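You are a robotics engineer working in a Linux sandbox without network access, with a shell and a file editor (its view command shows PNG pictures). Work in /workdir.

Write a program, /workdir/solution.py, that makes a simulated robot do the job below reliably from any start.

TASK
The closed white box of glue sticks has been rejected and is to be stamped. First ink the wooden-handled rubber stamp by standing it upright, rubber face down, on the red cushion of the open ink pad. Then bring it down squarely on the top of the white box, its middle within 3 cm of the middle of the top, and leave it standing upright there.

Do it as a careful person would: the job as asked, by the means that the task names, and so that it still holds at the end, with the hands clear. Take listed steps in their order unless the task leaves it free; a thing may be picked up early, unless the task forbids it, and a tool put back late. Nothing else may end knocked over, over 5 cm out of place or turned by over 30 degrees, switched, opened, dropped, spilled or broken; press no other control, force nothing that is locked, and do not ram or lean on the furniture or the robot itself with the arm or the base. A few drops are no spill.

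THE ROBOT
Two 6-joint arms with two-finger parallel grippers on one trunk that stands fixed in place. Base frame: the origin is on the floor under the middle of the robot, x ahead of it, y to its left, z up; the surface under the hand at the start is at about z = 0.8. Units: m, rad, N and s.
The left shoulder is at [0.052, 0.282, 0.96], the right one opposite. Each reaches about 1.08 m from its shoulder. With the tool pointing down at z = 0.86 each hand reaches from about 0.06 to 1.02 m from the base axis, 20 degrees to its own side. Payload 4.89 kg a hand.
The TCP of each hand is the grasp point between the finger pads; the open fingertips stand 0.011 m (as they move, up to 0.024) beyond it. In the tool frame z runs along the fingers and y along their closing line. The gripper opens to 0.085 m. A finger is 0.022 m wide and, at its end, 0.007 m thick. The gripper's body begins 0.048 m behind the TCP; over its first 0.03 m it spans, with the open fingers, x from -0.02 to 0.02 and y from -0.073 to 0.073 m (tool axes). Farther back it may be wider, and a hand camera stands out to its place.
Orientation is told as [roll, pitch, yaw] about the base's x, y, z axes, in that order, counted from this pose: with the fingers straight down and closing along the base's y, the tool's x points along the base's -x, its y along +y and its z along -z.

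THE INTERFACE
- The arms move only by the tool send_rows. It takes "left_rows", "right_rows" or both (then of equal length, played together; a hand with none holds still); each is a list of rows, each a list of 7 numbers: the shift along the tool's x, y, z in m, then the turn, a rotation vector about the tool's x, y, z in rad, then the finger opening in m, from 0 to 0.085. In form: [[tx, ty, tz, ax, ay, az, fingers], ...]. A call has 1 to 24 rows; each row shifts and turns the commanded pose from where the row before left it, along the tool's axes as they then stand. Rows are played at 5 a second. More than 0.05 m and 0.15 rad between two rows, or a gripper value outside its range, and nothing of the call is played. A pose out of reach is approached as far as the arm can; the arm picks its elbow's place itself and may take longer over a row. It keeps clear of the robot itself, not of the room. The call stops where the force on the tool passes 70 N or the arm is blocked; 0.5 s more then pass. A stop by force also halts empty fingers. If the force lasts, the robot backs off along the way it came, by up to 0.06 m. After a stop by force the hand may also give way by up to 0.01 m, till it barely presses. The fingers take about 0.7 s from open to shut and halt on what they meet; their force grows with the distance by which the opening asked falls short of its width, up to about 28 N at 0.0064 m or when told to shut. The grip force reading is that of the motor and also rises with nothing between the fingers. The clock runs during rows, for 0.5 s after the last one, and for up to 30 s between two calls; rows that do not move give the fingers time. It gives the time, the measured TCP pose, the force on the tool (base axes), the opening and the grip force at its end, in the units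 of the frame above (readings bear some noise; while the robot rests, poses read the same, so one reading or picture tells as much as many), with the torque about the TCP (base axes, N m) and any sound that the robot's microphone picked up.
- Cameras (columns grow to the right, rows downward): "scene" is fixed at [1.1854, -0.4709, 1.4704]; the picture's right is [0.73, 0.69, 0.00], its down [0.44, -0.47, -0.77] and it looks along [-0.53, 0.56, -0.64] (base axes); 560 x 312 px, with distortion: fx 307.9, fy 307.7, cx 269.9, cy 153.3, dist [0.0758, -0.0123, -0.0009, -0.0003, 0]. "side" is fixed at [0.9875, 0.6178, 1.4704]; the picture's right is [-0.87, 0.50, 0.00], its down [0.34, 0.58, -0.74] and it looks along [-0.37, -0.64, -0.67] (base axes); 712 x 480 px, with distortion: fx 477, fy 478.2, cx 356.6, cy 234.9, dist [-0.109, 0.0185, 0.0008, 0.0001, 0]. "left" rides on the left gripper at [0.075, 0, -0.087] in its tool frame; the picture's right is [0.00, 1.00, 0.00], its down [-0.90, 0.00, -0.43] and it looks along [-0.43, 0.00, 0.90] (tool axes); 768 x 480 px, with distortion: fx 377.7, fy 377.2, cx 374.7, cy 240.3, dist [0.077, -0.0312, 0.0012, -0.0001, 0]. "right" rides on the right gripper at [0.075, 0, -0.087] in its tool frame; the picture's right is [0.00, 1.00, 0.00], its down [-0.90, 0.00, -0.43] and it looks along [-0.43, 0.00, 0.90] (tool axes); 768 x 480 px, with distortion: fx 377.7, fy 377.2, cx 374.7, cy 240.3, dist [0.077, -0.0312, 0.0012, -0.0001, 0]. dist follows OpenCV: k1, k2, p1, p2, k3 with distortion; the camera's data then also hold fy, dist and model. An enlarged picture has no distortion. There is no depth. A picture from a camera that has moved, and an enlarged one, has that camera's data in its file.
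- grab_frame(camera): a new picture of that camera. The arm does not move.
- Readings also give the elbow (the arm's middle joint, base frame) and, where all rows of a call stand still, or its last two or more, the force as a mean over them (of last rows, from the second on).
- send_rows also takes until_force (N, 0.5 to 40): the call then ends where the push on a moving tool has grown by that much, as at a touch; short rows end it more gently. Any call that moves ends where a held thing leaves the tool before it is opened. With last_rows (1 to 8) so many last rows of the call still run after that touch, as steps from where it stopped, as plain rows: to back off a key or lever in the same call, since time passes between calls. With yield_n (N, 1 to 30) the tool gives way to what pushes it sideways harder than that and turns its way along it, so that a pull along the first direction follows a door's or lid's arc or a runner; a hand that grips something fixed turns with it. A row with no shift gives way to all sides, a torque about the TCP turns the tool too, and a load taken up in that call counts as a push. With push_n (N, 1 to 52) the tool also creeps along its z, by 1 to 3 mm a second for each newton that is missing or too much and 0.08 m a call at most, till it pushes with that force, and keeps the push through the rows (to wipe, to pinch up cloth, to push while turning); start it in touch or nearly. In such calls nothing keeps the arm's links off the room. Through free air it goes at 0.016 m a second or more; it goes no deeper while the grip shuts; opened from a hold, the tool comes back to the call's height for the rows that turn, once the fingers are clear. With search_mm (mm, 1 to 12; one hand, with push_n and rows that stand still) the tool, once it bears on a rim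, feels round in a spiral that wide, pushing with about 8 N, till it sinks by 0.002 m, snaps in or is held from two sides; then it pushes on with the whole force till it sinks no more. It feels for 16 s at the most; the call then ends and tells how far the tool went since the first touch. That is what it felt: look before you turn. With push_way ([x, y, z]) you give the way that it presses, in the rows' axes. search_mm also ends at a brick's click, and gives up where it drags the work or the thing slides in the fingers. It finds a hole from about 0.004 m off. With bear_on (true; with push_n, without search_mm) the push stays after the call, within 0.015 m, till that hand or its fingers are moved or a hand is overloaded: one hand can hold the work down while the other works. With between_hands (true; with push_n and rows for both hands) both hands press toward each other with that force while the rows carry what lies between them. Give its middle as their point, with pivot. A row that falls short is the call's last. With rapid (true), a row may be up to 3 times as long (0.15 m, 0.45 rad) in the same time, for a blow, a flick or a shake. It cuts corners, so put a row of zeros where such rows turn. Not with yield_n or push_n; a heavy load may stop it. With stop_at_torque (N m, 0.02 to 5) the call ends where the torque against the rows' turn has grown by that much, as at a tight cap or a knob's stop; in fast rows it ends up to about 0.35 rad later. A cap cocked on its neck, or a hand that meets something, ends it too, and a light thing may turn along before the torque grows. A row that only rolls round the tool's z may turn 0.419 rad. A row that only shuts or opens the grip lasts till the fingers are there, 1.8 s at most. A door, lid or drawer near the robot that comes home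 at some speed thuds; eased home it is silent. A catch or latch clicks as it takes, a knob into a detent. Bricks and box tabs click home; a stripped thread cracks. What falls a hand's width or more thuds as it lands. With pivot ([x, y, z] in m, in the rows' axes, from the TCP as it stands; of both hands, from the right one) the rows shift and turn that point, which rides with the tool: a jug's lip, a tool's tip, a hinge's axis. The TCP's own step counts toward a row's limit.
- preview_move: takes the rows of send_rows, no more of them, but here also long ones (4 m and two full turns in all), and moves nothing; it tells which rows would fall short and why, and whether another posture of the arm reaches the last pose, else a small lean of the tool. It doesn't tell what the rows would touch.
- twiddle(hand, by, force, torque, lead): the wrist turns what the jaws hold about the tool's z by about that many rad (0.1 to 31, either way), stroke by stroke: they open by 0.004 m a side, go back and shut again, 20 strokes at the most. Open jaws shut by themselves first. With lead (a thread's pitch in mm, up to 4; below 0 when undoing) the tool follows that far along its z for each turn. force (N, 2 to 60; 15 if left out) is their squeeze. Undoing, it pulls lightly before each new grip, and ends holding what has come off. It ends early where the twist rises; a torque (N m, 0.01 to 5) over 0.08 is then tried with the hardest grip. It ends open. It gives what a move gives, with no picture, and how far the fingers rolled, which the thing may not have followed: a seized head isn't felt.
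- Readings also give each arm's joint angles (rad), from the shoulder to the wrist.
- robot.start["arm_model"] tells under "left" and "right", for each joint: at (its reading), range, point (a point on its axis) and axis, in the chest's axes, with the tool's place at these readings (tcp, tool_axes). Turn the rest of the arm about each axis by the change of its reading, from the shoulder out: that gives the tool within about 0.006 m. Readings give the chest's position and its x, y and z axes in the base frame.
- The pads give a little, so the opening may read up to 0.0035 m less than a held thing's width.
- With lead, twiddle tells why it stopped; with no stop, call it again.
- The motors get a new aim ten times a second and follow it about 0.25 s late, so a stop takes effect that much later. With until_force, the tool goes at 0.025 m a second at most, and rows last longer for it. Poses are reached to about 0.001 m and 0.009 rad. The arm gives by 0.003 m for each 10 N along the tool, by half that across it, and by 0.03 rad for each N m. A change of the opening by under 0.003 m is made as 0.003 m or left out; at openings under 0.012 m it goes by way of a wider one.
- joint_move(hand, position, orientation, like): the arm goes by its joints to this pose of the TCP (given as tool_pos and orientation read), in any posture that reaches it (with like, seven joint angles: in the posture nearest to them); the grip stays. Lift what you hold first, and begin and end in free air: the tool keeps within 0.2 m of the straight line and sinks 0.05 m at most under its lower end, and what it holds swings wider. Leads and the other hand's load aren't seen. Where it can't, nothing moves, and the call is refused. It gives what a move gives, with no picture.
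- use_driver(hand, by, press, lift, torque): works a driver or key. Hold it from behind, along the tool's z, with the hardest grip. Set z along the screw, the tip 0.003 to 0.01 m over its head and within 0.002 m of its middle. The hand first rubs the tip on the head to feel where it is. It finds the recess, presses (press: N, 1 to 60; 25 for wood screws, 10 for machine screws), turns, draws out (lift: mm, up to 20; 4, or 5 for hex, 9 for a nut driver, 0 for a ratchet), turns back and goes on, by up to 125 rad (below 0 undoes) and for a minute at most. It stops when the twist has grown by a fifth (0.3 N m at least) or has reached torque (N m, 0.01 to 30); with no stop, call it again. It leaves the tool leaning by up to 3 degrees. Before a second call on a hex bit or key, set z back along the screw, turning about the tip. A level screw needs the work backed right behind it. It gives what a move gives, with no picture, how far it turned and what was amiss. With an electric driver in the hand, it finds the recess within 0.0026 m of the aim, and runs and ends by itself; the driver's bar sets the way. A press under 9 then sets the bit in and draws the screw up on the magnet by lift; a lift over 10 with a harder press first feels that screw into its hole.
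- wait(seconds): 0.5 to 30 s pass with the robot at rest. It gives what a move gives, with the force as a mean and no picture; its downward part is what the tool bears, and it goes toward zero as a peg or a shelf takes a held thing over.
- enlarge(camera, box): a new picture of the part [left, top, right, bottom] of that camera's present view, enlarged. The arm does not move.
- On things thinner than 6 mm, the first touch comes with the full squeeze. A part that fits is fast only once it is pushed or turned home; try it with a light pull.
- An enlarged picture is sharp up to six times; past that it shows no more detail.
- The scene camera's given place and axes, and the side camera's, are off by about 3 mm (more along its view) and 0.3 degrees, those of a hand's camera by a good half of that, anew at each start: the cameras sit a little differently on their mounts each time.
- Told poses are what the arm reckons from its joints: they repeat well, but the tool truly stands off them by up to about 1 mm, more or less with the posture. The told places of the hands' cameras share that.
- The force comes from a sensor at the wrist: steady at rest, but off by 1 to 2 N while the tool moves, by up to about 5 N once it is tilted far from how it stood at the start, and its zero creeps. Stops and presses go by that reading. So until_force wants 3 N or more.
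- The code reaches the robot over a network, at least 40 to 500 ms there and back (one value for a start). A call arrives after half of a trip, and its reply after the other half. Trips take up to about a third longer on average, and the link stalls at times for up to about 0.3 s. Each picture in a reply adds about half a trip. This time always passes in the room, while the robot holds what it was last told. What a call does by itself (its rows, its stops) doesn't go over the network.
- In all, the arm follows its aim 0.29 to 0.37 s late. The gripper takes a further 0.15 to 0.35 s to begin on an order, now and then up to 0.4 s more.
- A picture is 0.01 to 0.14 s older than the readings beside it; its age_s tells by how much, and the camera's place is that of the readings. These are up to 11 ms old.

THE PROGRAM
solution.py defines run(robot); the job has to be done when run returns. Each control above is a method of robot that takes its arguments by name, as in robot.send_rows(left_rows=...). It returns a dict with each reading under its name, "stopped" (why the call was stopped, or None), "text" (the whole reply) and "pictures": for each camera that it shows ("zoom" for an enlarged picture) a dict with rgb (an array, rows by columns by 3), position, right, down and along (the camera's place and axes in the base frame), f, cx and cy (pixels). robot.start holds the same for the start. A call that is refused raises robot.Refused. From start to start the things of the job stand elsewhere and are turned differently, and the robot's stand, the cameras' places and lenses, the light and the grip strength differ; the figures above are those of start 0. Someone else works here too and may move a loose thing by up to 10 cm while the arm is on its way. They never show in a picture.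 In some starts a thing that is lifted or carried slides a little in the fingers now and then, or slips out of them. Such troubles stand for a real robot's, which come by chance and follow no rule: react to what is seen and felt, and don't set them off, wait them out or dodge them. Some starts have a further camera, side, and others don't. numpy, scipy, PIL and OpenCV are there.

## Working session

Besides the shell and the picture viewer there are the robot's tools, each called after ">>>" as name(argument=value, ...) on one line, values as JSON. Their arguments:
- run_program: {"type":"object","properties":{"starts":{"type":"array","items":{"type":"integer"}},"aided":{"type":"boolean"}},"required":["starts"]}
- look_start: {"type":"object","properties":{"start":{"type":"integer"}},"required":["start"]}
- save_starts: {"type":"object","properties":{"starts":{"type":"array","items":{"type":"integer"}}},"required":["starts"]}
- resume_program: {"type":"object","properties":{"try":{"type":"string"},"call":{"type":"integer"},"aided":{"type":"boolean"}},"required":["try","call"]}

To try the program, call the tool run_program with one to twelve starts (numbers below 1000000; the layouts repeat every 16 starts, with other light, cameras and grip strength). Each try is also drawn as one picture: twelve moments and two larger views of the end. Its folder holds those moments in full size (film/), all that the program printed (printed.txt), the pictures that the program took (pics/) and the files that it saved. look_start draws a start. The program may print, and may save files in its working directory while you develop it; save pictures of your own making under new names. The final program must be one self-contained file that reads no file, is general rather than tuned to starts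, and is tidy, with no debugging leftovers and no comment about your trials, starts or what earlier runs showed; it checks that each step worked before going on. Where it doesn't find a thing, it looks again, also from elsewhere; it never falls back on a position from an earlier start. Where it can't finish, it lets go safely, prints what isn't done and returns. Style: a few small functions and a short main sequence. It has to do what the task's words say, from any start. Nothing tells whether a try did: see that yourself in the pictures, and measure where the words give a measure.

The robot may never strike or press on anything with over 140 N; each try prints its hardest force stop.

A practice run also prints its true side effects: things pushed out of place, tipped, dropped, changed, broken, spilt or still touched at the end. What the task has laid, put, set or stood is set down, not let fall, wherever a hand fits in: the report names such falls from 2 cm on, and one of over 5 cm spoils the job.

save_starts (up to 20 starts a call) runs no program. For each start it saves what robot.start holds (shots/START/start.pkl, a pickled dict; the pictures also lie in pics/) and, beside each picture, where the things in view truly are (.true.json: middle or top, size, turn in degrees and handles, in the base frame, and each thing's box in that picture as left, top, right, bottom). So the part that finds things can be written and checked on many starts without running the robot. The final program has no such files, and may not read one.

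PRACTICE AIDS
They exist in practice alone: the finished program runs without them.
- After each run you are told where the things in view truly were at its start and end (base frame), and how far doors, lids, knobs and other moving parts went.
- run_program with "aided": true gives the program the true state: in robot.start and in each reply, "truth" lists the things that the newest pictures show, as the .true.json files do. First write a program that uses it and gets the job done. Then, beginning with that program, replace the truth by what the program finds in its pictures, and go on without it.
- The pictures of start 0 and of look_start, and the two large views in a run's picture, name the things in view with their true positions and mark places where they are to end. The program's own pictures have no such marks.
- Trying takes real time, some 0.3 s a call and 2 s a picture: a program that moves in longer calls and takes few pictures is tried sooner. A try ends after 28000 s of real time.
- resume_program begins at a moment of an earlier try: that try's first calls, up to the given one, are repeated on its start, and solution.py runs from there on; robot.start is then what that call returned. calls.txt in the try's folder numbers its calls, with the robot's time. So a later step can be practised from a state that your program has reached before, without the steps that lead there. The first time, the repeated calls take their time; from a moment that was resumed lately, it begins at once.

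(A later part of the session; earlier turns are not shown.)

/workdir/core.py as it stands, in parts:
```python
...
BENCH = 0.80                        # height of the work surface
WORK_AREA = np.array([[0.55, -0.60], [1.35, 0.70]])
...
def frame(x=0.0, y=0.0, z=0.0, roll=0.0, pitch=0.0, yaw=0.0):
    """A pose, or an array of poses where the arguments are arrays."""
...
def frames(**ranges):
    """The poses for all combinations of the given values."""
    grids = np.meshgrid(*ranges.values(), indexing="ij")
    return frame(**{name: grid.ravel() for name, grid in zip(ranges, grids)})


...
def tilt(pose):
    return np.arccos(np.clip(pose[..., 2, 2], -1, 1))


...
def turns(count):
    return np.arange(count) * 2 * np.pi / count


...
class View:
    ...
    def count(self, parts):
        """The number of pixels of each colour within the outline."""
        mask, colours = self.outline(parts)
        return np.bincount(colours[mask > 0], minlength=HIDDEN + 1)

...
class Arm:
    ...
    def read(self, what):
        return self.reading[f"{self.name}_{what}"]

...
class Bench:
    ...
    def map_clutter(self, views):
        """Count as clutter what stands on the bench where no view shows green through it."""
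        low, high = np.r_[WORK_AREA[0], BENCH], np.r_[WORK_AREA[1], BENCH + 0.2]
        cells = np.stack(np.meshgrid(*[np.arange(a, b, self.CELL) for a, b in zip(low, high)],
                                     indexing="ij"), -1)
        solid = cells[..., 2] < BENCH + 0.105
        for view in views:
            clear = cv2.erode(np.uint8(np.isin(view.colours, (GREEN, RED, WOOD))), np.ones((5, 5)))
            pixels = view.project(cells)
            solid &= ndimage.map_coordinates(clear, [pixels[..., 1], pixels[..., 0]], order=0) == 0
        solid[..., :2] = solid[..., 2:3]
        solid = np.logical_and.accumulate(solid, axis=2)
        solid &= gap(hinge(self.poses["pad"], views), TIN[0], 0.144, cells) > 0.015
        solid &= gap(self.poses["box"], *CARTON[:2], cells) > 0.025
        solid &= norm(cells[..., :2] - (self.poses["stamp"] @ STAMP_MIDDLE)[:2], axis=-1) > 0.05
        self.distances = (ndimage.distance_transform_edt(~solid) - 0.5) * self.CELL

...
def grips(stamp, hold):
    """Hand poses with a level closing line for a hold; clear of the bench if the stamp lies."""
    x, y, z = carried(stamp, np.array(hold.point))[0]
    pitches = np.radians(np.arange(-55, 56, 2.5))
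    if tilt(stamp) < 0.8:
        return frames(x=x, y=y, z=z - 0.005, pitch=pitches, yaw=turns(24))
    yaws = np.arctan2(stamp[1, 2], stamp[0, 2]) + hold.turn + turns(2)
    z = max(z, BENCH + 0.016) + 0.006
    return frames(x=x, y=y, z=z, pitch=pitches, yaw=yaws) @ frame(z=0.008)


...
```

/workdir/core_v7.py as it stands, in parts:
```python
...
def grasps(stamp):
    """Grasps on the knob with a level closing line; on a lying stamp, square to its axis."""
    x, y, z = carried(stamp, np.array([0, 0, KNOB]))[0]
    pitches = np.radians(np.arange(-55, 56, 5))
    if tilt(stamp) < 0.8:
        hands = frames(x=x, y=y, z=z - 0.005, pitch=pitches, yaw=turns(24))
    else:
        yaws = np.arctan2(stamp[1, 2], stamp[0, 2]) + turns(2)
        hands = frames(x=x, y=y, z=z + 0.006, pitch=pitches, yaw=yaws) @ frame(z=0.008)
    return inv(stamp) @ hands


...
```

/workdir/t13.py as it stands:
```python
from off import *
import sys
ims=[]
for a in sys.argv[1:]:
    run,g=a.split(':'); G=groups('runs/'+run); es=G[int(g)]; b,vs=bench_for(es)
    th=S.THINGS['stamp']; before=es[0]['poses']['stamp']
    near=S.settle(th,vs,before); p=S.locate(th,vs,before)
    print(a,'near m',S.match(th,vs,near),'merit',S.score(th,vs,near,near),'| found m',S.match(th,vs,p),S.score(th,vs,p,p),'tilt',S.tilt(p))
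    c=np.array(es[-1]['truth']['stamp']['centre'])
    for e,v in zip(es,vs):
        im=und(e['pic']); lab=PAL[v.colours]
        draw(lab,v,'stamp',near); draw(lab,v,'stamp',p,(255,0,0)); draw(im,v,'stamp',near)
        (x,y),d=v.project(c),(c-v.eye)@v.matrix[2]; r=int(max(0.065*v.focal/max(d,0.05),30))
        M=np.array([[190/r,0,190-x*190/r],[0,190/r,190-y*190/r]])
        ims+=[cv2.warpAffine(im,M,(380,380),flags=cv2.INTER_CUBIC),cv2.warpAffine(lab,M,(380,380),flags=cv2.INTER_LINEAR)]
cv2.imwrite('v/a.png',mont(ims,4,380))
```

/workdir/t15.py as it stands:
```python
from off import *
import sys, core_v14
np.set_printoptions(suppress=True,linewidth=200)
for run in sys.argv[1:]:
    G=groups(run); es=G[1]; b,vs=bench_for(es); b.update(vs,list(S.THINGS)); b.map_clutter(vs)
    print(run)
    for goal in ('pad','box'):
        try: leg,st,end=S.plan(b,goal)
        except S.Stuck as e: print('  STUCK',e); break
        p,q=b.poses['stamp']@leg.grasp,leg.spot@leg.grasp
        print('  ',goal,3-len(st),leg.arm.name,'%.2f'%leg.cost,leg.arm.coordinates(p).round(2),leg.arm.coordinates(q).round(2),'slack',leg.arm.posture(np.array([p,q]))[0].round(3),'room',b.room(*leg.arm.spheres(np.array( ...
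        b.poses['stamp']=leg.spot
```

```bash
cd /workdir && python - <<'EOF'
s=open('core.py').read()
def rep(a,b,n=1):
    global s
    assert s.count(a)==n,(a,s.count(a))
    s=s.replace(a,b)
rep('''        return frames(x=x, y=y, z=z - 0.005, pitch=pitches, yaw=turns(24))
''','''        hands = frames(x=x, y=y, z=z - 0.005, pitch=pitches, yaw=turns(24))
        return hands @ frame(z=0.008 * tilt(hands))
''')
open('core.py','w').write(s)
EOF
python t15.py runs/015* runs/*start*{1610,1612,3210,1706,1708}; cat core.py hooks.py > solution.py; python t13.py 015_start4828:11 015_start4812:11
```

```text
runs/015_start4812
   pad 0 left 3.90 [ 0.89  0.22  0.86  0.   -0.7  -0.79] [ 1.07  0.19  0.87  0.   -0.7  -0.42] slack [0.187 0.018] room [0.046 0.046]
   box 0 left 4.83 [ 1.07  0.18  0.87  0.   -0.87  0.26] [ 0.95 -0.14  0.92  0.   -0.87 -0.49] slack [0.016 0.031] room [0.03  0.046]
runs/015_start4828
   pad 0 left 4.54 [ 0.89  0.22  0.86 -0.   -0.7  -0.79] [ 1.08  0.19  0.87 -0.   -0.7  -0.36] slack [0.187 0.015] room [0.046 0.046]
   box 0 left 5.43 [ 1.08  0.18  0.87  0.   -0.87  0.26] [ 0.95 -0.14  0.92  0.   -0.87 -0.61] slack [0.012 0.028] room [0.02  0.046]
runs/010_start1610
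   pad 0 left 3.07 [ 1.09  0.22  0.86  0.   -0.65 -0.26] [ 0.95  0.02  0.87 -0.   -0.65  0.17] slack [0.008 0.05 ] room [0.046 0.046]
   box 0 right 1.17 [ 0.95  0.02  0.87  0.   -0.52  0.26] [ 0.99 -0.14  0.92  0.   -0.52  0.18] slack [0.033 0.059] room [0.045 0.045]
runs/010_start1612
   pad 0 left 4.25 [ 0.89  0.21  0.86 -0.   -0.7  -0.52] [ 1.08  0.19  0.87 -0.   -0.7  -0.24] slack [0.2   0.015] room [0.031 0.044]
   box 0 left 5.14 [ 1.08  0.18  0.87  0.   -0.96  0.26] [ 0.95 -0.14  0.92  0.   -0.96 -0.49] slack [0.016 0.028] room [0.023 0.046]
runs/013_start3210
   pad 0 left 3.22 [ 1.09  0.22  0.86  0.   -0.65 -0.26] [ 0.95  0.02  0.87 -0.   -0.65  0.16] slack [0.006 0.05 ] room [0.034 0.046]
   box 0 right 1.19 [ 0.96  0.02  0.87  0.   -0.52  0.52] [ 0.99 -0.14  0.92 -0.   -0.52  0.45] slack [0.034 0.057] room [0.045 0.045]
runs/011_start1706
   pad 0 left 3.16 [ 1.09  0.22  0.86 -0.   -0.65 -0.26] [ 0.95  0.02  0.87 -0.   -0.65  0.17] slack [0.007 0.05 ] room [0.045 0.046]
   box 0 right 1.19 [ 0.95  0.02  0.87  0.   -0.52  0.52] [ 0.99 -0.14  0.92  0.   -0.52  0.45] slack [0.034 0.059] room [0.045 0.045]
runs/011_start1708
   pad 0 left 4.82 [ 0.89  0.21  0.86  0.   -0.7  -0.79] [ 1.08  0.18  0.87  0.   -0.7  -0.43] slack [0.185 0.013] room [0.046 0.039]
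   box 0 left 5.79 [ 1.08  0.18  0.87 -0.   -0.83  0.26] [ 0.95 -0.14  0.92 -0.   -0.83 -0.57] slack [0.008 0.021] room [0.033 0.046]Traceback (most recent call last):
  File "/workdir/t13.py", line 7, in <module>
    near=S.settle(th,vs,before); p=S.locate(th,vs,before)
                                   ~~~~~~~~^^^^^^^^^^^^^^
  File "/workdir/core.py", line 316, in locate
    return max(poses + [same] * (fit > 0.5), key=merit, default=None)
                       ~~~~~~~^~~~~~~~~~~~~
TypeError: can't multiply sequence by non-int of type 'numpy.bool'
```

>>> run_program(starts=[4828,4844,4860,4876,4826,4842,4858,3210], aided=true)

```text
start 4828: the program crashed; ended at 49 s after 33 calls; force stops 0; side effects: none; picture: runs/016_start4828/film.png
truly, at the start (base frame, m): rubber stamp middle [0.897, 0.213, 0.839], turned -90.0 degrees; despatch pad top [1.091, 0.181, 0.814], turned 107.0 degrees; inner box middle [0.958, -0.147, 0.83], turned -86.0 degrees
truly, at the end (base frame, m): rubber stamp middle [1.08, 0.186, 0.853], turned -73.0 degrees; despatch pad top [1.091, 0.181, 0.814], turned 107.0 degrees; inner box middle [0.958, -0.147, 0.83], turned -86.0 degrees; glue stick middle [0.882, 0.43, 0.852], turned 66.0 degrees; glue stick middle [0.89, 0.375, 0.852], turned 66.0 degrees; glue stick middle [0.844, 0.54, 0.852], turned 75.0 degrees; inner box middle [0.87, -0.45, 0.83], turned -91.0 degrees
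truly, parts that move: boxing table second drawer slides from 0 (shut) to 330 (open) mm: -0 at the start, -0 to -0 on the way, -0 at the end
Traceback (most recent call last):
  File "solution.py", line 854, in run
    try: _run(_Rob(robot))
         ~~~~^^^^^^^^^^^^^
  File "solution.py", line 774, in run
    stamp_on(bench, "pad")
    ~~~~~~~~^^^^^^^^^^^^^^
  File "solution.py", line 764, in stamp_on
    bench.survey("stamp", goal)
    ~~~~~~~~~~~~^^^^^^^^^^^^^^^
  File "solution.py", line 480, in survey
    found |= self.update(views, [name for name in THINGS if name not in found])
             ~~~~~~~~~~~^^^^^^^^^^^^^^^^^^^^^^^^^^^^^^^^^^^^^^^^^^^^^^^^^^^^^^^
  File "solution.py", line 457, in update
    pose = locate(THINGS[name], views, before)
  File "solution.py", line 832, in loc
    t=_tm.process_time(); p=l0(thing,views,*a,**k); name=[n for n in THINGS if THINGS[n] is thing][0]
                            ~~^^^^^^^^^^^^^^^^^^^^
  File "solution.py", line 316, in locate
    return max(poses + [same] * (fit > 0.5), key=merit, default=None)
                       ~~~~~~~^~~~~~~~~~~~~
TypeError: can't multiply sequence by non-int of type 'numpy.bool'

start 4844: the program crashed; ended at 55 s after 33 calls; force stops 0; side effects: none; picture: runs/016_start4844/film.png
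truly, at the start (base frame, m): rubber stamp middle [0.897, 0.213, 0.839], turned -90.0 degrees; despatch pad top [1.091, 0.181, 0.814], turned 107.0 degrees; inner box middle [0.958, -0.147, 0.83], turned -86.0 degrees; glue stick middle [0.882, 0.43, 0.852], turned 66.0 degrees; glue stick middle [0.89, 0.375, 0.852], turned 66.0 degrees
truly, at the end (base frame, m): rubber stamp middle [1.082, 0.189, 0.853], turned -72.0 degrees; despatch pad top [1.091, 0.181, 0.814], turned 107.0 degrees; inner box middle [0.958, -0.147, 0.83], turned -86.0 degrees; glue stick middle [0.882, 0.43, 0.852], turned 66.0 degrees; glue stick middle [0.89, 0.375, 0.852], turned 66.0 degrees; glue stick middle [0.844, 0.54, 0.852], turned 75.0 degrees; inner box middle [0.87, -0.45, 0.83], turned -91.0 degrees
truly, parts that move: boxing table second drawer slides from 0 (shut) to 330 (open) mm: -0 at the start, -0 to -0 on the way, -0 at the end
Traceback (most recent call last):
  File "solution.py", line 854, in run
    try: _run(_Rob(robot))
         ~~~~^^^^^^^^^^^^^
  File "solution.py", line 774, in run
    stamp_on(bench, "pad")
    ~~~~~~~~^^^^^^^^^^^^^^
  File "solution.py", line 764, in stamp_on
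    bench.survey("stamp", goal)
    ~~~~~~~~~~~~^^^^^^^^^^^^^^^
  File "solution.py", line 480, in survey
    found |= self.update(views, [name for name in THINGS if name not in found])
             ~~~~~~~~~~~^^^^^^^^^^^^^^^^^^^^^^^^^^^^^^^^^^^^^^^^^^^^^^^^^^^^^^^
  File "solution.py", line 457, in update
    pose = locate(THINGS[name], views, before)
  File "solution.py", line 832, in loc
    t=_tm.process_time(); p=l0(thing,views,*a,**k); name=[n for n in THINGS if THINGS[n] is thing][0]
                            ~~^^^^^^^^^^^^^^^^^^^^
  File "solution.py", line 316, in locate
    return max(poses + [same] * (fit > 0.5), key=merit, default=None)
                       ~~~~~~~^~~~~~~~~~~~~
TypeError: can't multiply sequence by non-int of type 'numpy.bool'

start 4860: the program crashed; ended at 55 s after 33 calls; force stops 0; side effects: none; picture: runs/016_start4860/film.png
truly, at the start (base frame, m): rubber stamp middle [0.897, 0.213, 0.839], turned -90.0 degrees; despatch pad top [1.091, 0.181, 0.814], turned 107.0 degrees; inner box middle [0.958, -0.147, 0.83], turned -86.0 degrees
truly, at the end (base frame, m): rubber stamp middle [1.081, 0.188, 0.853], turned -71.0 degrees; despatch pad top [1.091, 0.181, 0.814], turned 107.0 degrees; inner box middle [0.958, -0.147, 0.83], turned -86.0 degrees; glue stick middle [0.882, 0.43, 0.852], turned 66.0 degrees; glue stick middle [0.89, 0.375, 0.852], turned 66.0 degrees; glue stick middle [0.844, 0.54, 0.852], turned 75.0 degrees; inner box middle [0.87, -0.45, 0.83], turned -91.0 degrees
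truly, parts that move: boxing table second drawer slides from 0 (shut) to 330 (open) mm: -0 at the start, -0 to -0 on the way, -0 at the end
Traceback (most recent call last):
  File "solution.py", line 854, in run
    try: _run(_Rob(robot))
         ~~~~^^^^^^^^^^^^^
  File "solution.py", line 774, in run
    stamp_on(bench, "pad")
    ~~~~~~~~^^^^^^^^^^^^^^
  File "solution.py", line 764, in stamp_on
    bench.survey("stamp", goal)
    ~~~~~~~~~~~~^^^^^^^^^^^^^^^
  File "solution.py", line 480, in survey
    found |= self.update(views, [name for name in THINGS if name not in found])
             ~~~~~~~~~~~^^^^^^^^^^^^^^^^^^^^^^^^^^^^^^^^^^^^^^^^^^^^^^^^^^^^^^^
  File "solution.py", line 457, in update
    pose = locate(THINGS[name], views, before)
  File "solution.py", line 832, in loc
    t=_tm.process_time(); p=l0(thing,views,*a,**k); name=[n for n in THINGS if THINGS[n] is thing][0]
                            ~~^^^^^^^^^^^^^^^^^^^^
  File "solution.py", line 316, in locate
    return max(poses + [same] * (fit > 0.5), key=merit, default=None)
                       ~~~~~~~^~~~~~~~~~~~~
TypeError: can't multiply sequence by non-int of type 'numpy.bool'

start 4876: the program crashed; ended at 56 s after 33 calls; force stops 0; side effects: none; picture: runs/016_start4876/film.png
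truly, at the start (base frame, m): rubber stamp middle [0.897, 0.213, 0.839], turned -90.0 degrees; despatch pad top [1.091, 0.181, 0.814], turned 107.0 degrees; inner box middle [0.958, -0.147, 0.83], turned -86.0 degrees
truly, at the end (base frame, m): rubber stamp middle [1.083, 0.186, 0.853], turned -70.0 degrees; despatch pad top [1.091, 0.181, 0.814], turned 107.0 degrees; inner box middle [0.958, -0.147, 0.83], turned -86.0 degrees; glue stick middle [0.882, 0.43, 0.852], turned 66.0 degrees; glue stick middle [0.89, 0.375, 0.852], turned 66.0 degrees; glue stick middle [0.844, 0.54, 0.852], turned 75.0 degrees; inner box middle [0.87, -0.45, 0.83], turned -91.0 degrees
truly, parts that move: boxing table second drawer slides from 0 (shut) to 330 (open) mm: -0 at the start, -0 to -0 on the way, -0 at the end
Traceback (most recent call last):
  File "solution.py", line 854, in run
    try: _run(_Rob(robot))
         ~~~~^^^^^^^^^^^^^
  File "solution.py", line 774, in run
    stamp_on(bench, "pad")
    ~~~~~~~~^^^^^^^^^^^^^^
  File "solution.py", line 764, in stamp_on
    bench.survey("stamp", goal)
    ~~~~~~~~~~~~^^^^^^^^^^^^^^^
  File "solution.py", line 480, in survey
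    found |= self.update(views, [name for name in THINGS if name not in found])
             ~~~~~~~~~~~^^^^^^^^^^^^^^^^^^^^^^^^^^^^^^^^^^^^^^^^^^^^^^^^^^^^^^^
  File "solution.py", line 457, in update
    pose = locate(THINGS[name], views, before)
  File "solution.py", line 832, in loc
    t=_tm.process_time(); p=l0(thing,views,*a,**k); name=[n for n in THINGS if THINGS[n] is thing][0]
                            ~~^^^^^^^^^^^^^^^^^^^^
  File "solution.py", line 316, in locate
    return max(poses + [same] * (fit > 0.5), key=merit, default=None)
                       ~~~~~~~^~~~~~~~~~~~~
TypeError: can't multiply sequence by non-int of type 'numpy.bool'

start 4826: the program crashed; ended at 94 s after 51 calls; force stops 0; side effects: none; picture: runs/016_start4826/film.png
truly, at the start (base frame, m): rubber stamp middle [1.088, 0.215, 0.839], turned -90.0 degrees; despatch pad top [0.956, 0.022, 0.814], turned -65.0 degrees; inner box middle [0.987, -0.141, 0.83], turned -161.0 degrees; glue stick middle [0.89, 0.375, 0.852], turned 66.0 degrees; glue stick middle [0.882, 0.43, 0.852], turned 66.0 degrees; glue stick middle [0.844, 0.54, 0.852], turned 75.0 degrees; glue stick middle [0.899, 0.485, 0.852], turned 27.0 degrees; glue stick middle [0.858, 0.595, 0.852], turned 75.0 degrees
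truly, at the end (base frame, m): rubber stamp middle [0.954, 0.019, 0.853], turned -65.0 degrees; despatch pad top [0.956, 0.022, 0.814], turned -65.0 degrees; inner box middle [0.987, -0.141, 0.83], turned -161.0 degrees; glue stick middle [0.882, 0.43, 0.852], turned 66.0 degrees; glue stick middle [0.89, 0.375, 0.852], turned 66.0 degrees; glue stick middle [0.844, 0.54, 0.852], turned 75.0 degrees; inner box middle [0.87, -0.45, 0.83], turned -91.0 degrees; glue stick middle [0.899, 0.485, 0.852], turned 27.0 degrees
truly, parts that move: boxing table second drawer slides from 0 (shut) to 330 (open) mm: -0 at the start, -0 to -0 on the way, -0 at the end
Traceback (most recent call last):
  File "solution.py", line 854, in run
    try: _run(_Rob(robot))
         ~~~~^^^^^^^^^^^^^
  File "solution.py", line 774, in run
    stamp_on(bench, "pad")
    ~~~~~~~~^^^^^^^^^^^^^^
  File "solution.py", line 764, in stamp_on
    bench.survey("stamp", goal)
    ~~~~~~~~~~~~^^^^^^^^^^^^^^^
  File "solution.py", line 480, in survey
    found |= self.update(views, [name for name in THINGS if name not in found])
             ~~~~~~~~~~~^^^^^^^^^^^^^^^^^^^^^^^^^^^^^^^^^^^^^^^^^^^^^^^^^^^^^^^
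  File "solution.py", line 457, in update
    pose = locate(THINGS[name], views, before)
  File "solution.py", line 832, in loc
    t=_tm.process_time(); p=l0(thing,views,*a,**k); name=[n for n in THINGS if THINGS[n] is thing][0]
                            ~~^^^^^^^^^^^^^^^^^^^^
  File "solution.py", line 316, in locate
    return max(poses + [same] * (fit > 0.5), key=merit, default=None)
                       ~~~~~~~^~~~~~~~~~~~~
TypeError: can't multiply sequence by non-int of type 'numpy.bool'

start 4842: the program crashed; ended at 51 s after 33 calls; force stops 0; side effects: none; picture: runs/016_start4842/film.png
truly, at the start (base frame, m): rubber stamp middle [1.088, 0.215, 0.839], turned -90.0 degrees; despatch pad top [0.956, 0.022, 0.814], turned -65.0 degrees; inner box middle [0.987, -0.141, 0.83], turned -161.0 degrees; inner box middle [0.87, -0.45, 0.83], turned -91.0 degrees
truly, at the end (base frame, m): rubber stamp middle [0.956, 0.02, 0.853], turned -65.0 degrees; despatch pad top [0.956, 0.022, 0.814], turned -65.0 degrees; inner box middle [0.987, -0.141, 0.83], turned -161.0 degrees; glue stick middle [0.882, 0.43, 0.852], turned 66.0 degrees; glue stick middle [0.89, 0.375, 0.852], turned 66.0 degrees; glue stick middle [0.844, 0.54, 0.852], turned 75.0 degrees; inner box middle [0.87, -0.45, 0.83], turned -91.0 degrees
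truly, parts that move: boxing table second drawer slides from 0 (shut) to 330 (open) mm: -0 at the start, -0 to -0 on the way, -0 at the end
Traceback (most recent call last):
  File "solution.py", line 854, in run
    try: _run(_Rob(robot))
         ~~~~^^^^^^^^^^^^^
  File "solution.py", line 774, in run
    stamp_on(bench, "pad")
    ~~~~~~~~^^^^^^^^^^^^^^
  File "solution.py", line 764, in stamp_on
    bench.survey("stamp", goal)
    ~~~~~~~~~~~~^^^^^^^^^^^^^^^
  File "solution.py", line 480, in survey
    found |= self.update(views, [name for name in THINGS if name not in found])
             ~~~~~~~~~~~^^^^^^^^^^^^^^^^^^^^^^^^^^^^^^^^^^^^^^^^^^^^^^^^^^^^^^^
  File "solution.py", line 457, in update
    pose = locate(THINGS[name], views, before)
  File "solution.py", line 832, in loc
    t=_tm.process_time(); p=l0(thing,views,*a,**k); name=[n for n in THINGS if THINGS[n] is thing][0]
                            ~~^^^^^^^^^^^^^^^^^^^^
  File "solution.py", line 316, in locate
    return max(poses + [same] * (fit > 0.5), key=merit, default=None)
                       ~~~~~~~^~~~~~~~~~~~~
TypeError: can't multiply sequence by non-int of type 'numpy.bool'

start 4858: the program crashed; ended at 22 s after 15 calls; force stops 0; side effects: none; picture: runs/016_start4858/film.png
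truly, at the start (base frame, m): rubber stamp middle [1.088, 0.215, 0.839], turned -90.0 degrees; despatch pad top [0.956, 0.022, 0.814], turned -65.0 degrees; inner box middle [0.987, -0.141, 0.83], turned -161.0 degrees; inner box middle [0.87, -0.45, 0.83], turned -91.0 degrees
truly, at the end (base frame, m): rubber stamp middle [1.088, 0.215, 0.839], turned -90.0 degrees; despatch pad top [0.956, 0.022, 0.814], turned -65.0 degrees; inner box middle [0.987, -0.141, 0.83], turned -161.0 degrees; display box middle [1.22, 0.2, 0.825], turned -87.0 degrees; ink pad middle [0.989, 0.037, 0.808], turned -65.0 degrees; display box middle [1.22, 0.4, 0.825], turned -89.0 degrees; glue stick middle [0.89, 0.375, 0.852], turned 66.0 degrees; display box middle [1.22, 0.0, 0.825], turned -88.0 degrees; glue stick middle [0.882, 0.43, 0.852], turned 66.0 degrees; boxing table second drawer middle [0.88, 0.05, 0.691], slid to -0.0 (shut 0.0, open 0.33); glue stick middle [0.899, 0.485, 0.852], turned 27.0 degrees; glue stick middle [0.844, 0.54, 0.852], turned 75.0 degrees; glue stick middle [0.858, 0.595, 0.852], turned 75.0 degrees; inner box middle [0.87, -0.45, 0.83], turned -91.0 degrees
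truly, parts that move: boxing table second drawer slides from 0 (shut) to 330 (open) mm: -0 at the start, -0 to -0 on the way, -0 at the end
Traceback (most recent call last):
  File "solution.py", line 854, in run
    try: _run(_Rob(robot))
         ~~~~^^^^^^^^^^^^^
  File "solution.py", line 774, in run
    stamp_on(bench, "pad")
    ~~~~~~~~^^^^^^^^^^^^^^
  File "solution.py", line 763, in stamp_on
    pressed = carry(bench, goal)
  File "solution.py", line 740, in carry
    if not take(bench, leg):
           ~~~~^^^^^^^^^^^^
  File "solution.py", line 848, in w
    r=f(*a,**k); print('STEP',n,r); return r
  File "solution.py", line 657, in take
    if not bench.update(views, ["stamp"]):
           ~~~~~~~~~~~~^^^^^^^^^^^^^^^^^^
  File "solution.py", line 457, in update
    pose = locate(THINGS[name], views, before)
  File "solution.py", line 832, in loc
    t=_tm.process_time(); p=l0(thing,views,*a,**k); name=[n for n in THINGS if THINGS[n] is thing][0]
                            ~~^^^^^^^^^^^^^^^^^^^^
  File "solution.py", line 316, in locate
    return max(poses + [same] * (fit > 0.5), key=merit, default=None)
                       ~~~~~~~^~~~~~~~~~~~~
TypeError: can't multiply sequence by non-int of type 'numpy.bool'

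start 3210: the program crashed; ended at 25 s after 15 calls; force stops 0; side effects: none; picture: runs/016_start3210/film.png
truly, at the start (base frame, m): rubber stamp middle [1.088, 0.215, 0.839], turned -90.0 degrees; despatch pad top [0.956, 0.022, 0.814], turned -65.0 degrees; inner box middle [0.987, -0.141, 0.83], turned -160.0 degrees; glue stick middle [0.89, 0.375, 0.852], turned 66.0 degrees; glue stick middle [0.882, 0.43, 0.852], turned 66.0 degrees; glue stick middle [0.844, 0.54, 0.852], turned 75.0 degrees; glue stick middle [0.898, 0.485, 0.852], turned 27.0 degrees
truly, at the end (base frame, m): rubber stamp middle [1.088, 0.215, 0.839], turned -90.0 degrees; despatch pad top [0.956, 0.022, 0.814], turned -65.0 degrees; inner box middle [0.987, -0.141, 0.83], turned -160.0 degrees; display box middle [1.22, 0.2, 0.825], turned -87.0 degrees; ink pad middle [0.989, 0.037, 0.808], turned -65.0 degrees; display box middle [1.22, 0.4, 0.825], turned -89.0 degrees; glue stick middle [0.89, 0.375, 0.852], turned 66.0 degrees; display box middle [1.22, 0.0, 0.825], turned -88.0 degrees; glue stick middle [0.882, 0.43, 0.852], turned 66.0 degrees; boxing table second drawer middle [0.88, 0.05, 0.691], slid to -0.0 (shut 0.0, open 0.33); glue stick middle [0.898, 0.485, 0.852], turned 27.0 degrees; glue stick middle [0.844, 0.54, 0.852], turned 75.0 degrees; glue stick middle [0.858, 0.595, 0.852], turned 75.0 degrees; inner box middle [0.87, -0.45, 0.83], turned -91.0 degrees
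truly, parts that move: boxing table second drawer slides from 0 (shut) to 330 (open) mm: -0 at the start, -0 to -0 on the way, -0 at the end
Traceback (most recent call last):
  File "solution.py", line 854, in run
    try: _run(_Rob(robot))
         ~~~~^^^^^^^^^^^^^
  File "solution.py", line 774, in run
    stamp_on(bench, "pad")
    ~~~~~~~~^^^^^^^^^^^^^^
  File "solution.py", line 763, in stamp_on
    pressed = carry(bench, goal)
  File "solution.py", line 740, in carry
    if not take(bench, leg):
           ~~~~^^^^^^^^^^^^
  File "solution.py", line 848, in w
    r=f(*a,**k); print('STEP',n,r); return r
  File "solution.py", line 657, in take
    if not bench.update(views, ["stamp"]):
           ~~~~~~~~~~~~^^^^^^^^^^^^^^^^^^
  File "solution.py", line 457, in update
    pose = locate(THINGS[name], views, before)
  File "solution.py", line 832, in loc
    t=_tm.process_time(); p=l0(thing,views,*a,**k); name=[n for n in THINGS if THINGS[n] is thing][0]
                            ~~^^^^^^^^^^^^^^^^^^^^
  File "solution.py", line 316, in locate
    return max(poses + [same] * (fit > 0.5), key=merit, default=None)
                       ~~~~~~~^~~~~~~~~~~~~
TypeError: can't multiply sequence by non-int of type 'numpy.bool'
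```

```bash
cd /workdir && python - <<'EOF'
s=open('core.py').read()
def rep(a,b,n=1):
    global s
    assert s.count(a)==n,(a,s.count(a))
    s=s.replace(a,b)
rep('''    return max(poses + [same] * (fit > 0.5), key=merit, default=None)
''','''    return max(poses + ([same] if fit > 0.5 else []), key=merit, default=None)
''')
rep('np.r_[WORK_AREA[1], BENCH + 0.2]','np.r_[WORK_AREA[1], BENCH + 0.24]')
open('core.py','w').write(s)
EOF
python t15.py runs/015* runs/*start*{1610,1612,3210,1706,1708,4826,4842,4858}; python t13.py 015_start4828:11 015_start4812:11; cut -c1-200 runs/016_start4826/dev.txt | grep -v ' pad   (\| box   ('
```

```text
runs/015_start4812
   pad 0 left 4.05 [ 0.89  0.22  0.86  0.   -0.7  -0.79] [ 1.07  0.19  0.87  0.   -0.7  -0.42] slack [0.187 0.018] room [0.02  0.024]
   box 0 left 4.95 [ 1.07  0.18  0.87  0.   -0.87  0.26] [ 0.95 -0.14  0.92  0.   -0.87 -0.49] slack [0.016 0.031] room [0.021 0.046]
runs/015_start4828
   pad 0 left 4.67 [ 0.89  0.22  0.86 -0.   -0.7  -0.79] [ 1.08  0.19  0.87 -0.   -0.7  -0.46] slack [0.187 0.013] room [0.021 0.023]
   box 0 left 5.46 [ 1.08  0.18  0.87  0.   -0.87  0.26] [ 0.95 -0.14  0.92  0.   -0.87 -0.51] slack [0.012 0.027] room [0.02  0.046]
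runs/010_start1610
   pad 0 left 3.53 [ 1.09  0.22  0.86  0.   -0.65 -0.26] [ 0.95  0.02  0.87 -0.   -0.65  0.17] slack [0.008 0.05 ] room [0.017 0.046]
   box 0 right 1.17 [ 0.95  0.02  0.87  0.   -0.52  0.26] [ 0.99 -0.14  0.92  0.   -0.52  0.18] slack [0.033 0.059] room [0.045 0.045]
runs/010_start1612
   pad 0 left 4.31 [ 0.89  0.21  0.86 -0.   -0.7  -0.52] [ 1.08  0.19  0.87 -0.   -0.7  -0.24] slack [0.2   0.015] room [0.031 0.022]
   box 0 left 5.14 [ 1.08  0.18  0.87  0.   -0.96  0.26] [ 0.95 -0.14  0.92  0.   -0.96 -0.49] slack [0.016 0.028] room [0.023 0.033]
runs/013_start3210
   pad 0 left 3.78 [ 1.09  0.22  0.86  0.   -0.65 -0.26] [ 0.95  0.02  0.87 -0.   -0.65  0.16] slack [0.006 0.05 ] room [0.016 0.046]
   box 0 right 1.19 [ 0.96  0.02  0.87  0.   -0.52  0.52] [ 0.99 -0.14  0.92 -0.   -0.52  0.45] slack [0.034 0.057] room [0.045 0.045]
runs/016_start3210
   pad 0 left 3.68 [ 1.09  0.22  0.86  0.   -0.65 -0.26] [ 0.95  0.02  0.87 -0.   -0.65  0.18] slack [0.007 0.049] room [0.016 0.046]
   box 0 right 1.17 [ 0.95  0.02  0.87  0.   -0.52  0.52] [ 0.99 -0.14  0.92 -0.   -0.52  0.45] slack [0.035 0.056] room [0.045 0.045]
runs/011_start1706
   pad 0 left 3.58 [ 1.09  0.22  0.86 -0.   -0.65 -0.26] [ 0.95  0.02  0.87 -0.   -0.65  0.17] slack [0.007 0.05 ] room [0.017 0.046]
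   box 0 right 1.19 [ 0.95  0.02  0.87  0.   -0.52  0.52] [ 0.99 -0.14  0.92  0.   -0.52  0.45] slack [0.034 0.059] room [0.045 0.045]
runs/011_start1708
   pad 0 left 4.86 [ 0.89  0.21  0.86  0.   -0.7  -0.79] [ 1.08  0.18  0.87  0.   -0.7  -0.43] slack [0.185 0.013] room [0.027 0.023]
   box 0 left 5.95 [ 1.08  0.18  0.87 -0.   -0.83  0.26] [ 0.95 -0.14  0.92 -0.   -0.83 -0.57] slack [0.008 0.021] room [0.02  0.046]
runs/016_start4826
   pad 0 left 3.44 [ 1.08  0.21  0.86  0.   -0.65 -0.26] [ 0.95  0.02  0.87  0.   -0.65  0.16] slack [0.009 0.052] room [0.017 0.046]
   box 0 right 1.16 [ 0.95  0.02  0.87 -0.   -0.48  0.52] [ 0.98 -0.14  0.92  0.   -0.48  0.44] slack [0.028 0.051] room [0.045 0.045]
runs/016_start4842
   pad 0 left 3.22 [ 1.08  0.21  0.86  0.   -0.61 -0.26] [ 0.95  0.02  0.87  0.   -0.61  0.2 ] slack [0.004 0.041] room [0.026 0.045]
   box 0 right 1.17 [ 0.95  0.02  0.87  0.   -0.52  0.52] [ 0.98 -0.14  0.92 -0.   -0.52  0.41] slack [0.035 0.062] room [0.045 0.045]
runs/016_start4858
   pad 0 left 3.41 [ 1.09  0.22  0.86  0.   -0.65 -0.26] [ 0.95  0.03  0.87 -0.   -0.65  0.12] slack [0.008 0.058] room [0.018 0.046]
   box 0 right 1.18 [ 0.95  0.03  0.87  0.   -0.52  0.52] [ 0.99 -0.14  0.92  0.   -0.52  0.46] slack [0.035 0.056] room [0.045 0.045]
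015_start4828:11 near m 0.7715229977231809 merit 0.007717522741005766 | found m 0.7715229977231809 0.007717522741005766 tilt 2.1073424255447017e-08
015_start4812:11 near m 0.7747775155352276 merit 0.009349916047124174 | found m 0.7747775155352276 0.009349916047124174 tilt 1.4901161193847656e-08
STICKS [([0.89, 0.375, 0.852], 66.0), ([0.882, 0.43, 0.852], 66.0), ([0.844, 0.54, 0.852], 75.0), ([0.899, 0.485, 0.852], 27.0), ([0.858, 0.595, 0.852], 75.0)]
  #1 t=4.5 l n=17  pos [0.6595, 0.3792, 1.22] ori [0.002, -0.518, -0.745] F [-0.9, -1.0, 2.7] w 0.0851 el 1.50 j6 -1.03  Q [-0.344, 0.016, 0.0, 1.504, 1.78, 1.117, -1.028]
  #2 t=9.1 r n=17  pos [0.6598, -0.38, 1.2198] ori [-0.002, -0.525, 0.752] F [0.2, 1.9, 0.5] w 0.0851 el 1.51 j6 -1.04  Q [-0.347, 0.016, 0.0, 1.506, 1.78, 1.108, -1.038]
   g1 stamp (1.0879 0.2141 0.8000 yaw 90.1 tilt 0.0) m=0.86 1.4s ERR [-0.1 -0.9  0. ] mm yaw 0.1 truetilt 0
PLAN pad stage 0 left hold (0, 0, 0.061) 0.032 cost 3.00 pick [ 1.085  0.215  0.86   0.    -0.654 -0.262] put [ 0.952  0.021  0.874  0.    -0.654  0.161] slack [0.009 0.051] room [0.037 0.046] 0.0s
  #7 t=18.7 l n=20  pos [1.0372, 0.226, 0.9245] ori [-0.001, -0.654, -0.269] F [0.6, -1.3, 3.8] w 0.0604 el 0.72 j6 -0.19  Q [0.024, 1.1, 0.0, 0.717, 2.457, 1.422, -0.194]
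   g2 stamp (1.0890 0.2148 0.8000 yaw 90.4 tilt 0.0) m=0.88 0.0s ERR [ 1.  -0.2  0. ] mm yaw 0.4 truetilt 0
  #10 t=23.3 l n=8 {'until_force': 10} pos [1.0686, 0.22, 0.8844] ori [-0.002, -0.654, -0.26] F [0.4, -2.1, 3.5] w 0.0604 el 0.49 j6 -0.18  Q [0.031, 1.265, 0.0, 0.489, 2.395, 1.431, -0.182]
   g3 stamp (1.0888 0.2149 0.8000 yaw 90.7 tilt 0.0) m=0.90 0.0s ERR [ 0.8 -0.1  0. ] mm yaw 0.7 truetilt 0
  #13 t=27.2 l n=6 {'until_force': 10} pos [1.0859, 0.2155, 0.8604] ori [-0.002, -0.654, -0.26] F [0.4, -1.8, 3.9] w 0.0604 el 0.27 j6 -0.18  Q [0.037, 1.403, 0.0, 0.267, 2.313, 1.435, -0.178]
   g4 stamp (1.0892 0.2152 0.8000 yaw 90.2 tilt 0.0) m=0.83 0.0s ERR [1.2 0.2 0. ] mm yaw 0.2 truetilt 0
  #16 t=31.1 l n=2  pos [1.0859, 0.2155, 0.8604] ori [-0.002, -0.654, -0.26] F [0.3, -1.8, 3.5] w 0.0304 el 0.27 j6 -0.18  Q [0.037, 1.403, 0.0, 0.267, 2.313, 1.435, -0.178]
STEP take True
  #17 t=34.8 l n=18  pos [0.9988, 0.0887, 0.903] ori [-0.002, -0.658, 0.014] F [1.2, -1.9, 3.7] w 0.0000 el 0.67 j6 0.20 stopped in row 11 (left hand): the held thing left the tool; the commanded pose
STEP put False
STEP put False
STEP put False
  #18 t=36.9 l n=2  pos [0.9988, 0.0888, 0.9032] ori [-0.002, -0.658, 0.014] F [1.3, -1.8, 3.5] w 0.0597 el 0.67 j6 0.20  Q [0.241, 1.15, 0.0, 0.674, 2.466, 1.724, 0.204]
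  #19 t=39.4 l n=8  pos [0.95, 0.0885, 0.9662] ori [-0.002, -0.658, 0.014] F [1.2, -1.9, 2.9] w 0.0597 el 0.90 j6 0.22  Q [0.257, 0.949, 0.0, 0.902, 2.492, 1.733, 0.216]
  #20 t=44.7 l n=20  pos [0.6597, 0.379, 1.2202] ori [0.003, -0.522, -0.749] F [0.3, -1.3, 2.1] w 0.0597 el 1.51 j6 -1.03  Q [-0.344, 0.016, 0.0, 1.506, 1.784, 1.114, -1.031]
   g5 stamp (1.0343 0.1567 0.8000 yaw -98.2 tilt 0.0) m=0.90 0.1s ERR [-0.7 -0.3  0. ] mm yaw -0.2 truetilt 0
PLAN pad stage 0 left hold (0, 0, 0.061) 0.032 cost 1.48 pick [ 1.032  0.158  0.86   0.    -0.567 -0.524] put [ 0.951  0.021  0.874 -0.    -0.567  0.073] slack [0.03  0.047] room [0.033 0.045] 0.1s
  #25 t=52.6 l n=20  pos [0.9934, 0.1785, 0.9264] ori [-0.002, -0.564, -0.525] F [-0.4, -1.2, 3.3] w 0.0597 el 0.80 j6 -0.41  Q [0.051, 1.025, 0.0, 0.801, 2.337, 1.323, -0.408]
   g6 stamp (1.0355 0.1567 0.8000 yaw -97.8 tilt 0.0) m=0.92 0.0s ERR [ 0.5 -0.3  0. ] mm yaw 0.2 truetilt 0
  #28 t=57.3 l n=8 {'until_force': 10} pos [1.0195, 0.166, 0.8844] ori [-0.002, -0.564, -0.525] F [-0.1, -1.1, 3.4] w 0.0597 el 0.64 j6 -0.40  Q [0.065, 1.159, 0.0, 0.644, 2.316, 1.328, -0.398]
   g7 stamp (1.0353 0.1569 0.8000 yaw -97.3 tilt 0.0) m=0.86 0.0s ERR [ 0.3 -0.1  0. ] mm yaw 0.7 truetilt 0
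  #31 t=61.0 l n=5 {'until_force': 10} pos [1.0332, 0.1583, 0.8598] ori [0.003, -0.571, -0.522] F [0.5, -1.2, 3.3] w 0.0597 el 0.55 j6 -0.38  Q [0.073, 1.241, 0.0, 0.546, 2.313, 1.337, -0.384]
   g8 stamp (1.0353 0.1570 0.8000 yaw -96.6 tilt 0.0) m=0.85 0.0s ERR [ 0.3 -0.   0. ] mm yaw 1.4 truetilt 0
  #34 t=64.6 l n=2  pos [1.0331, 0.1583, 0.8601] ori [0.003, -0.571, -0.522] F [0.5, -1.2, 3.5] w 0.0304 el 0.55 j6 -0.38  Q [0.073, 1.241, 0.0, 0.546, 2.313, 1.337, -0.384]
STEP take True
  #35 t=68.9 l n=15  pos [0.9508, 0.0213, 0.9041] ori [0.002, -0.572, 0.044] F [1.4, -1.5, 2.2] w 0.0304 el 0.68 j6 0.32  Q [0.333, 1.122, 0.0, 0.675, 2.335, 1.773, 0.321]
   g9 HELD  (0.9519 0.0222 0.8455 yaw -64.8 tilt 1.2) m=0.94 (0.92) ERR [-0.3  1.1  1.5] mm yaw 1.2 truetilt 0 
  #38 t=72.0 l n=4  pos [0.9521, 0.0199, 0.8881] ori [0.0, -0.586, 0.061] F [0.9, -1.4, 2.5] w 0.0304 el 0.69 j6 0.34  Q [0.337, 1.141, 0.0, 0.688, 2.379, 1.787, 0.337]
   g10 HELD  (0.9538 0.0207 0.8297 yaw -64.3 tilt 0.4) m=0.94 (0.94) ERR [-1.1  0.4  1.7] mm yaw 0.7 truetilt 1 
  #41 t=77.2 l n=23 {'until_force': 4} pos [0.9516, 0.0192, 0.8743] ori [0.0, -0.586, 0.061] F [1.0, -1.3, 3.6] w 0.0304 el 0.70 j6 0.34 stopped in row 15 (left hand): the force on the tool changed by
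STEP touch True
   g11 HELD  (0.9534 0.0195 0.8167 yaw -64.5 tilt 0.3) m=0.94 (0.93) ERR [-0.5  0.5  2.7] mm yaw 0.5 truetilt 1 
STEP put True
  #44 t=80.8 l n=6 {'push_n': 8.0} pos [0.9517, 0.0191, 0.8742] ori [0.001, -0.588, 0.059] F [1.5, -1.5, 7.9] w 0.0304 el 0.69 j6 0.34  Q [0.339, 1.155, 0.0, 0.695, 2.4, 1.789, 0.337]
STEP press True
  #45 t=83.0 l n=2  pos [0.9517, 0.0191, 0.8742] ori [0.002, -0.586, 0.059] F [1.0, -1.4, 3.0] w 0.0600 el 0.70 j6 0.34  Q [0.339, 1.154, 0.0, 0.696, 2.4, 1.789, 0.337]
  #46 t=85.6 l n=8  pos [0.9071, 0.0175, 0.9377] ori [0.0, -0.59, 0.06] F [1.4, -1.5, 2.8] w 0.0600 el 0.89 j6 0.35  Q [0.36, 0.97, 0.0, 0.892, 2.412, 1.798, 0.354]
  #47 t=91.0 l n=21  pos [0.6597, 0.38, 1.2188] ori [0.0, -0.524, -0.752] F [0.1, -1.7, 2.2] w 0.0600 el 1.51 j6 -1.04  Q [-0.347, 0.016, 0.0, 1.508, 1.782, 1.108, -1.038]
```

```bash
cd /workdir && cat core.py hooks.py > solution.py && python -c "import solution"
```

```text
(no output)
```

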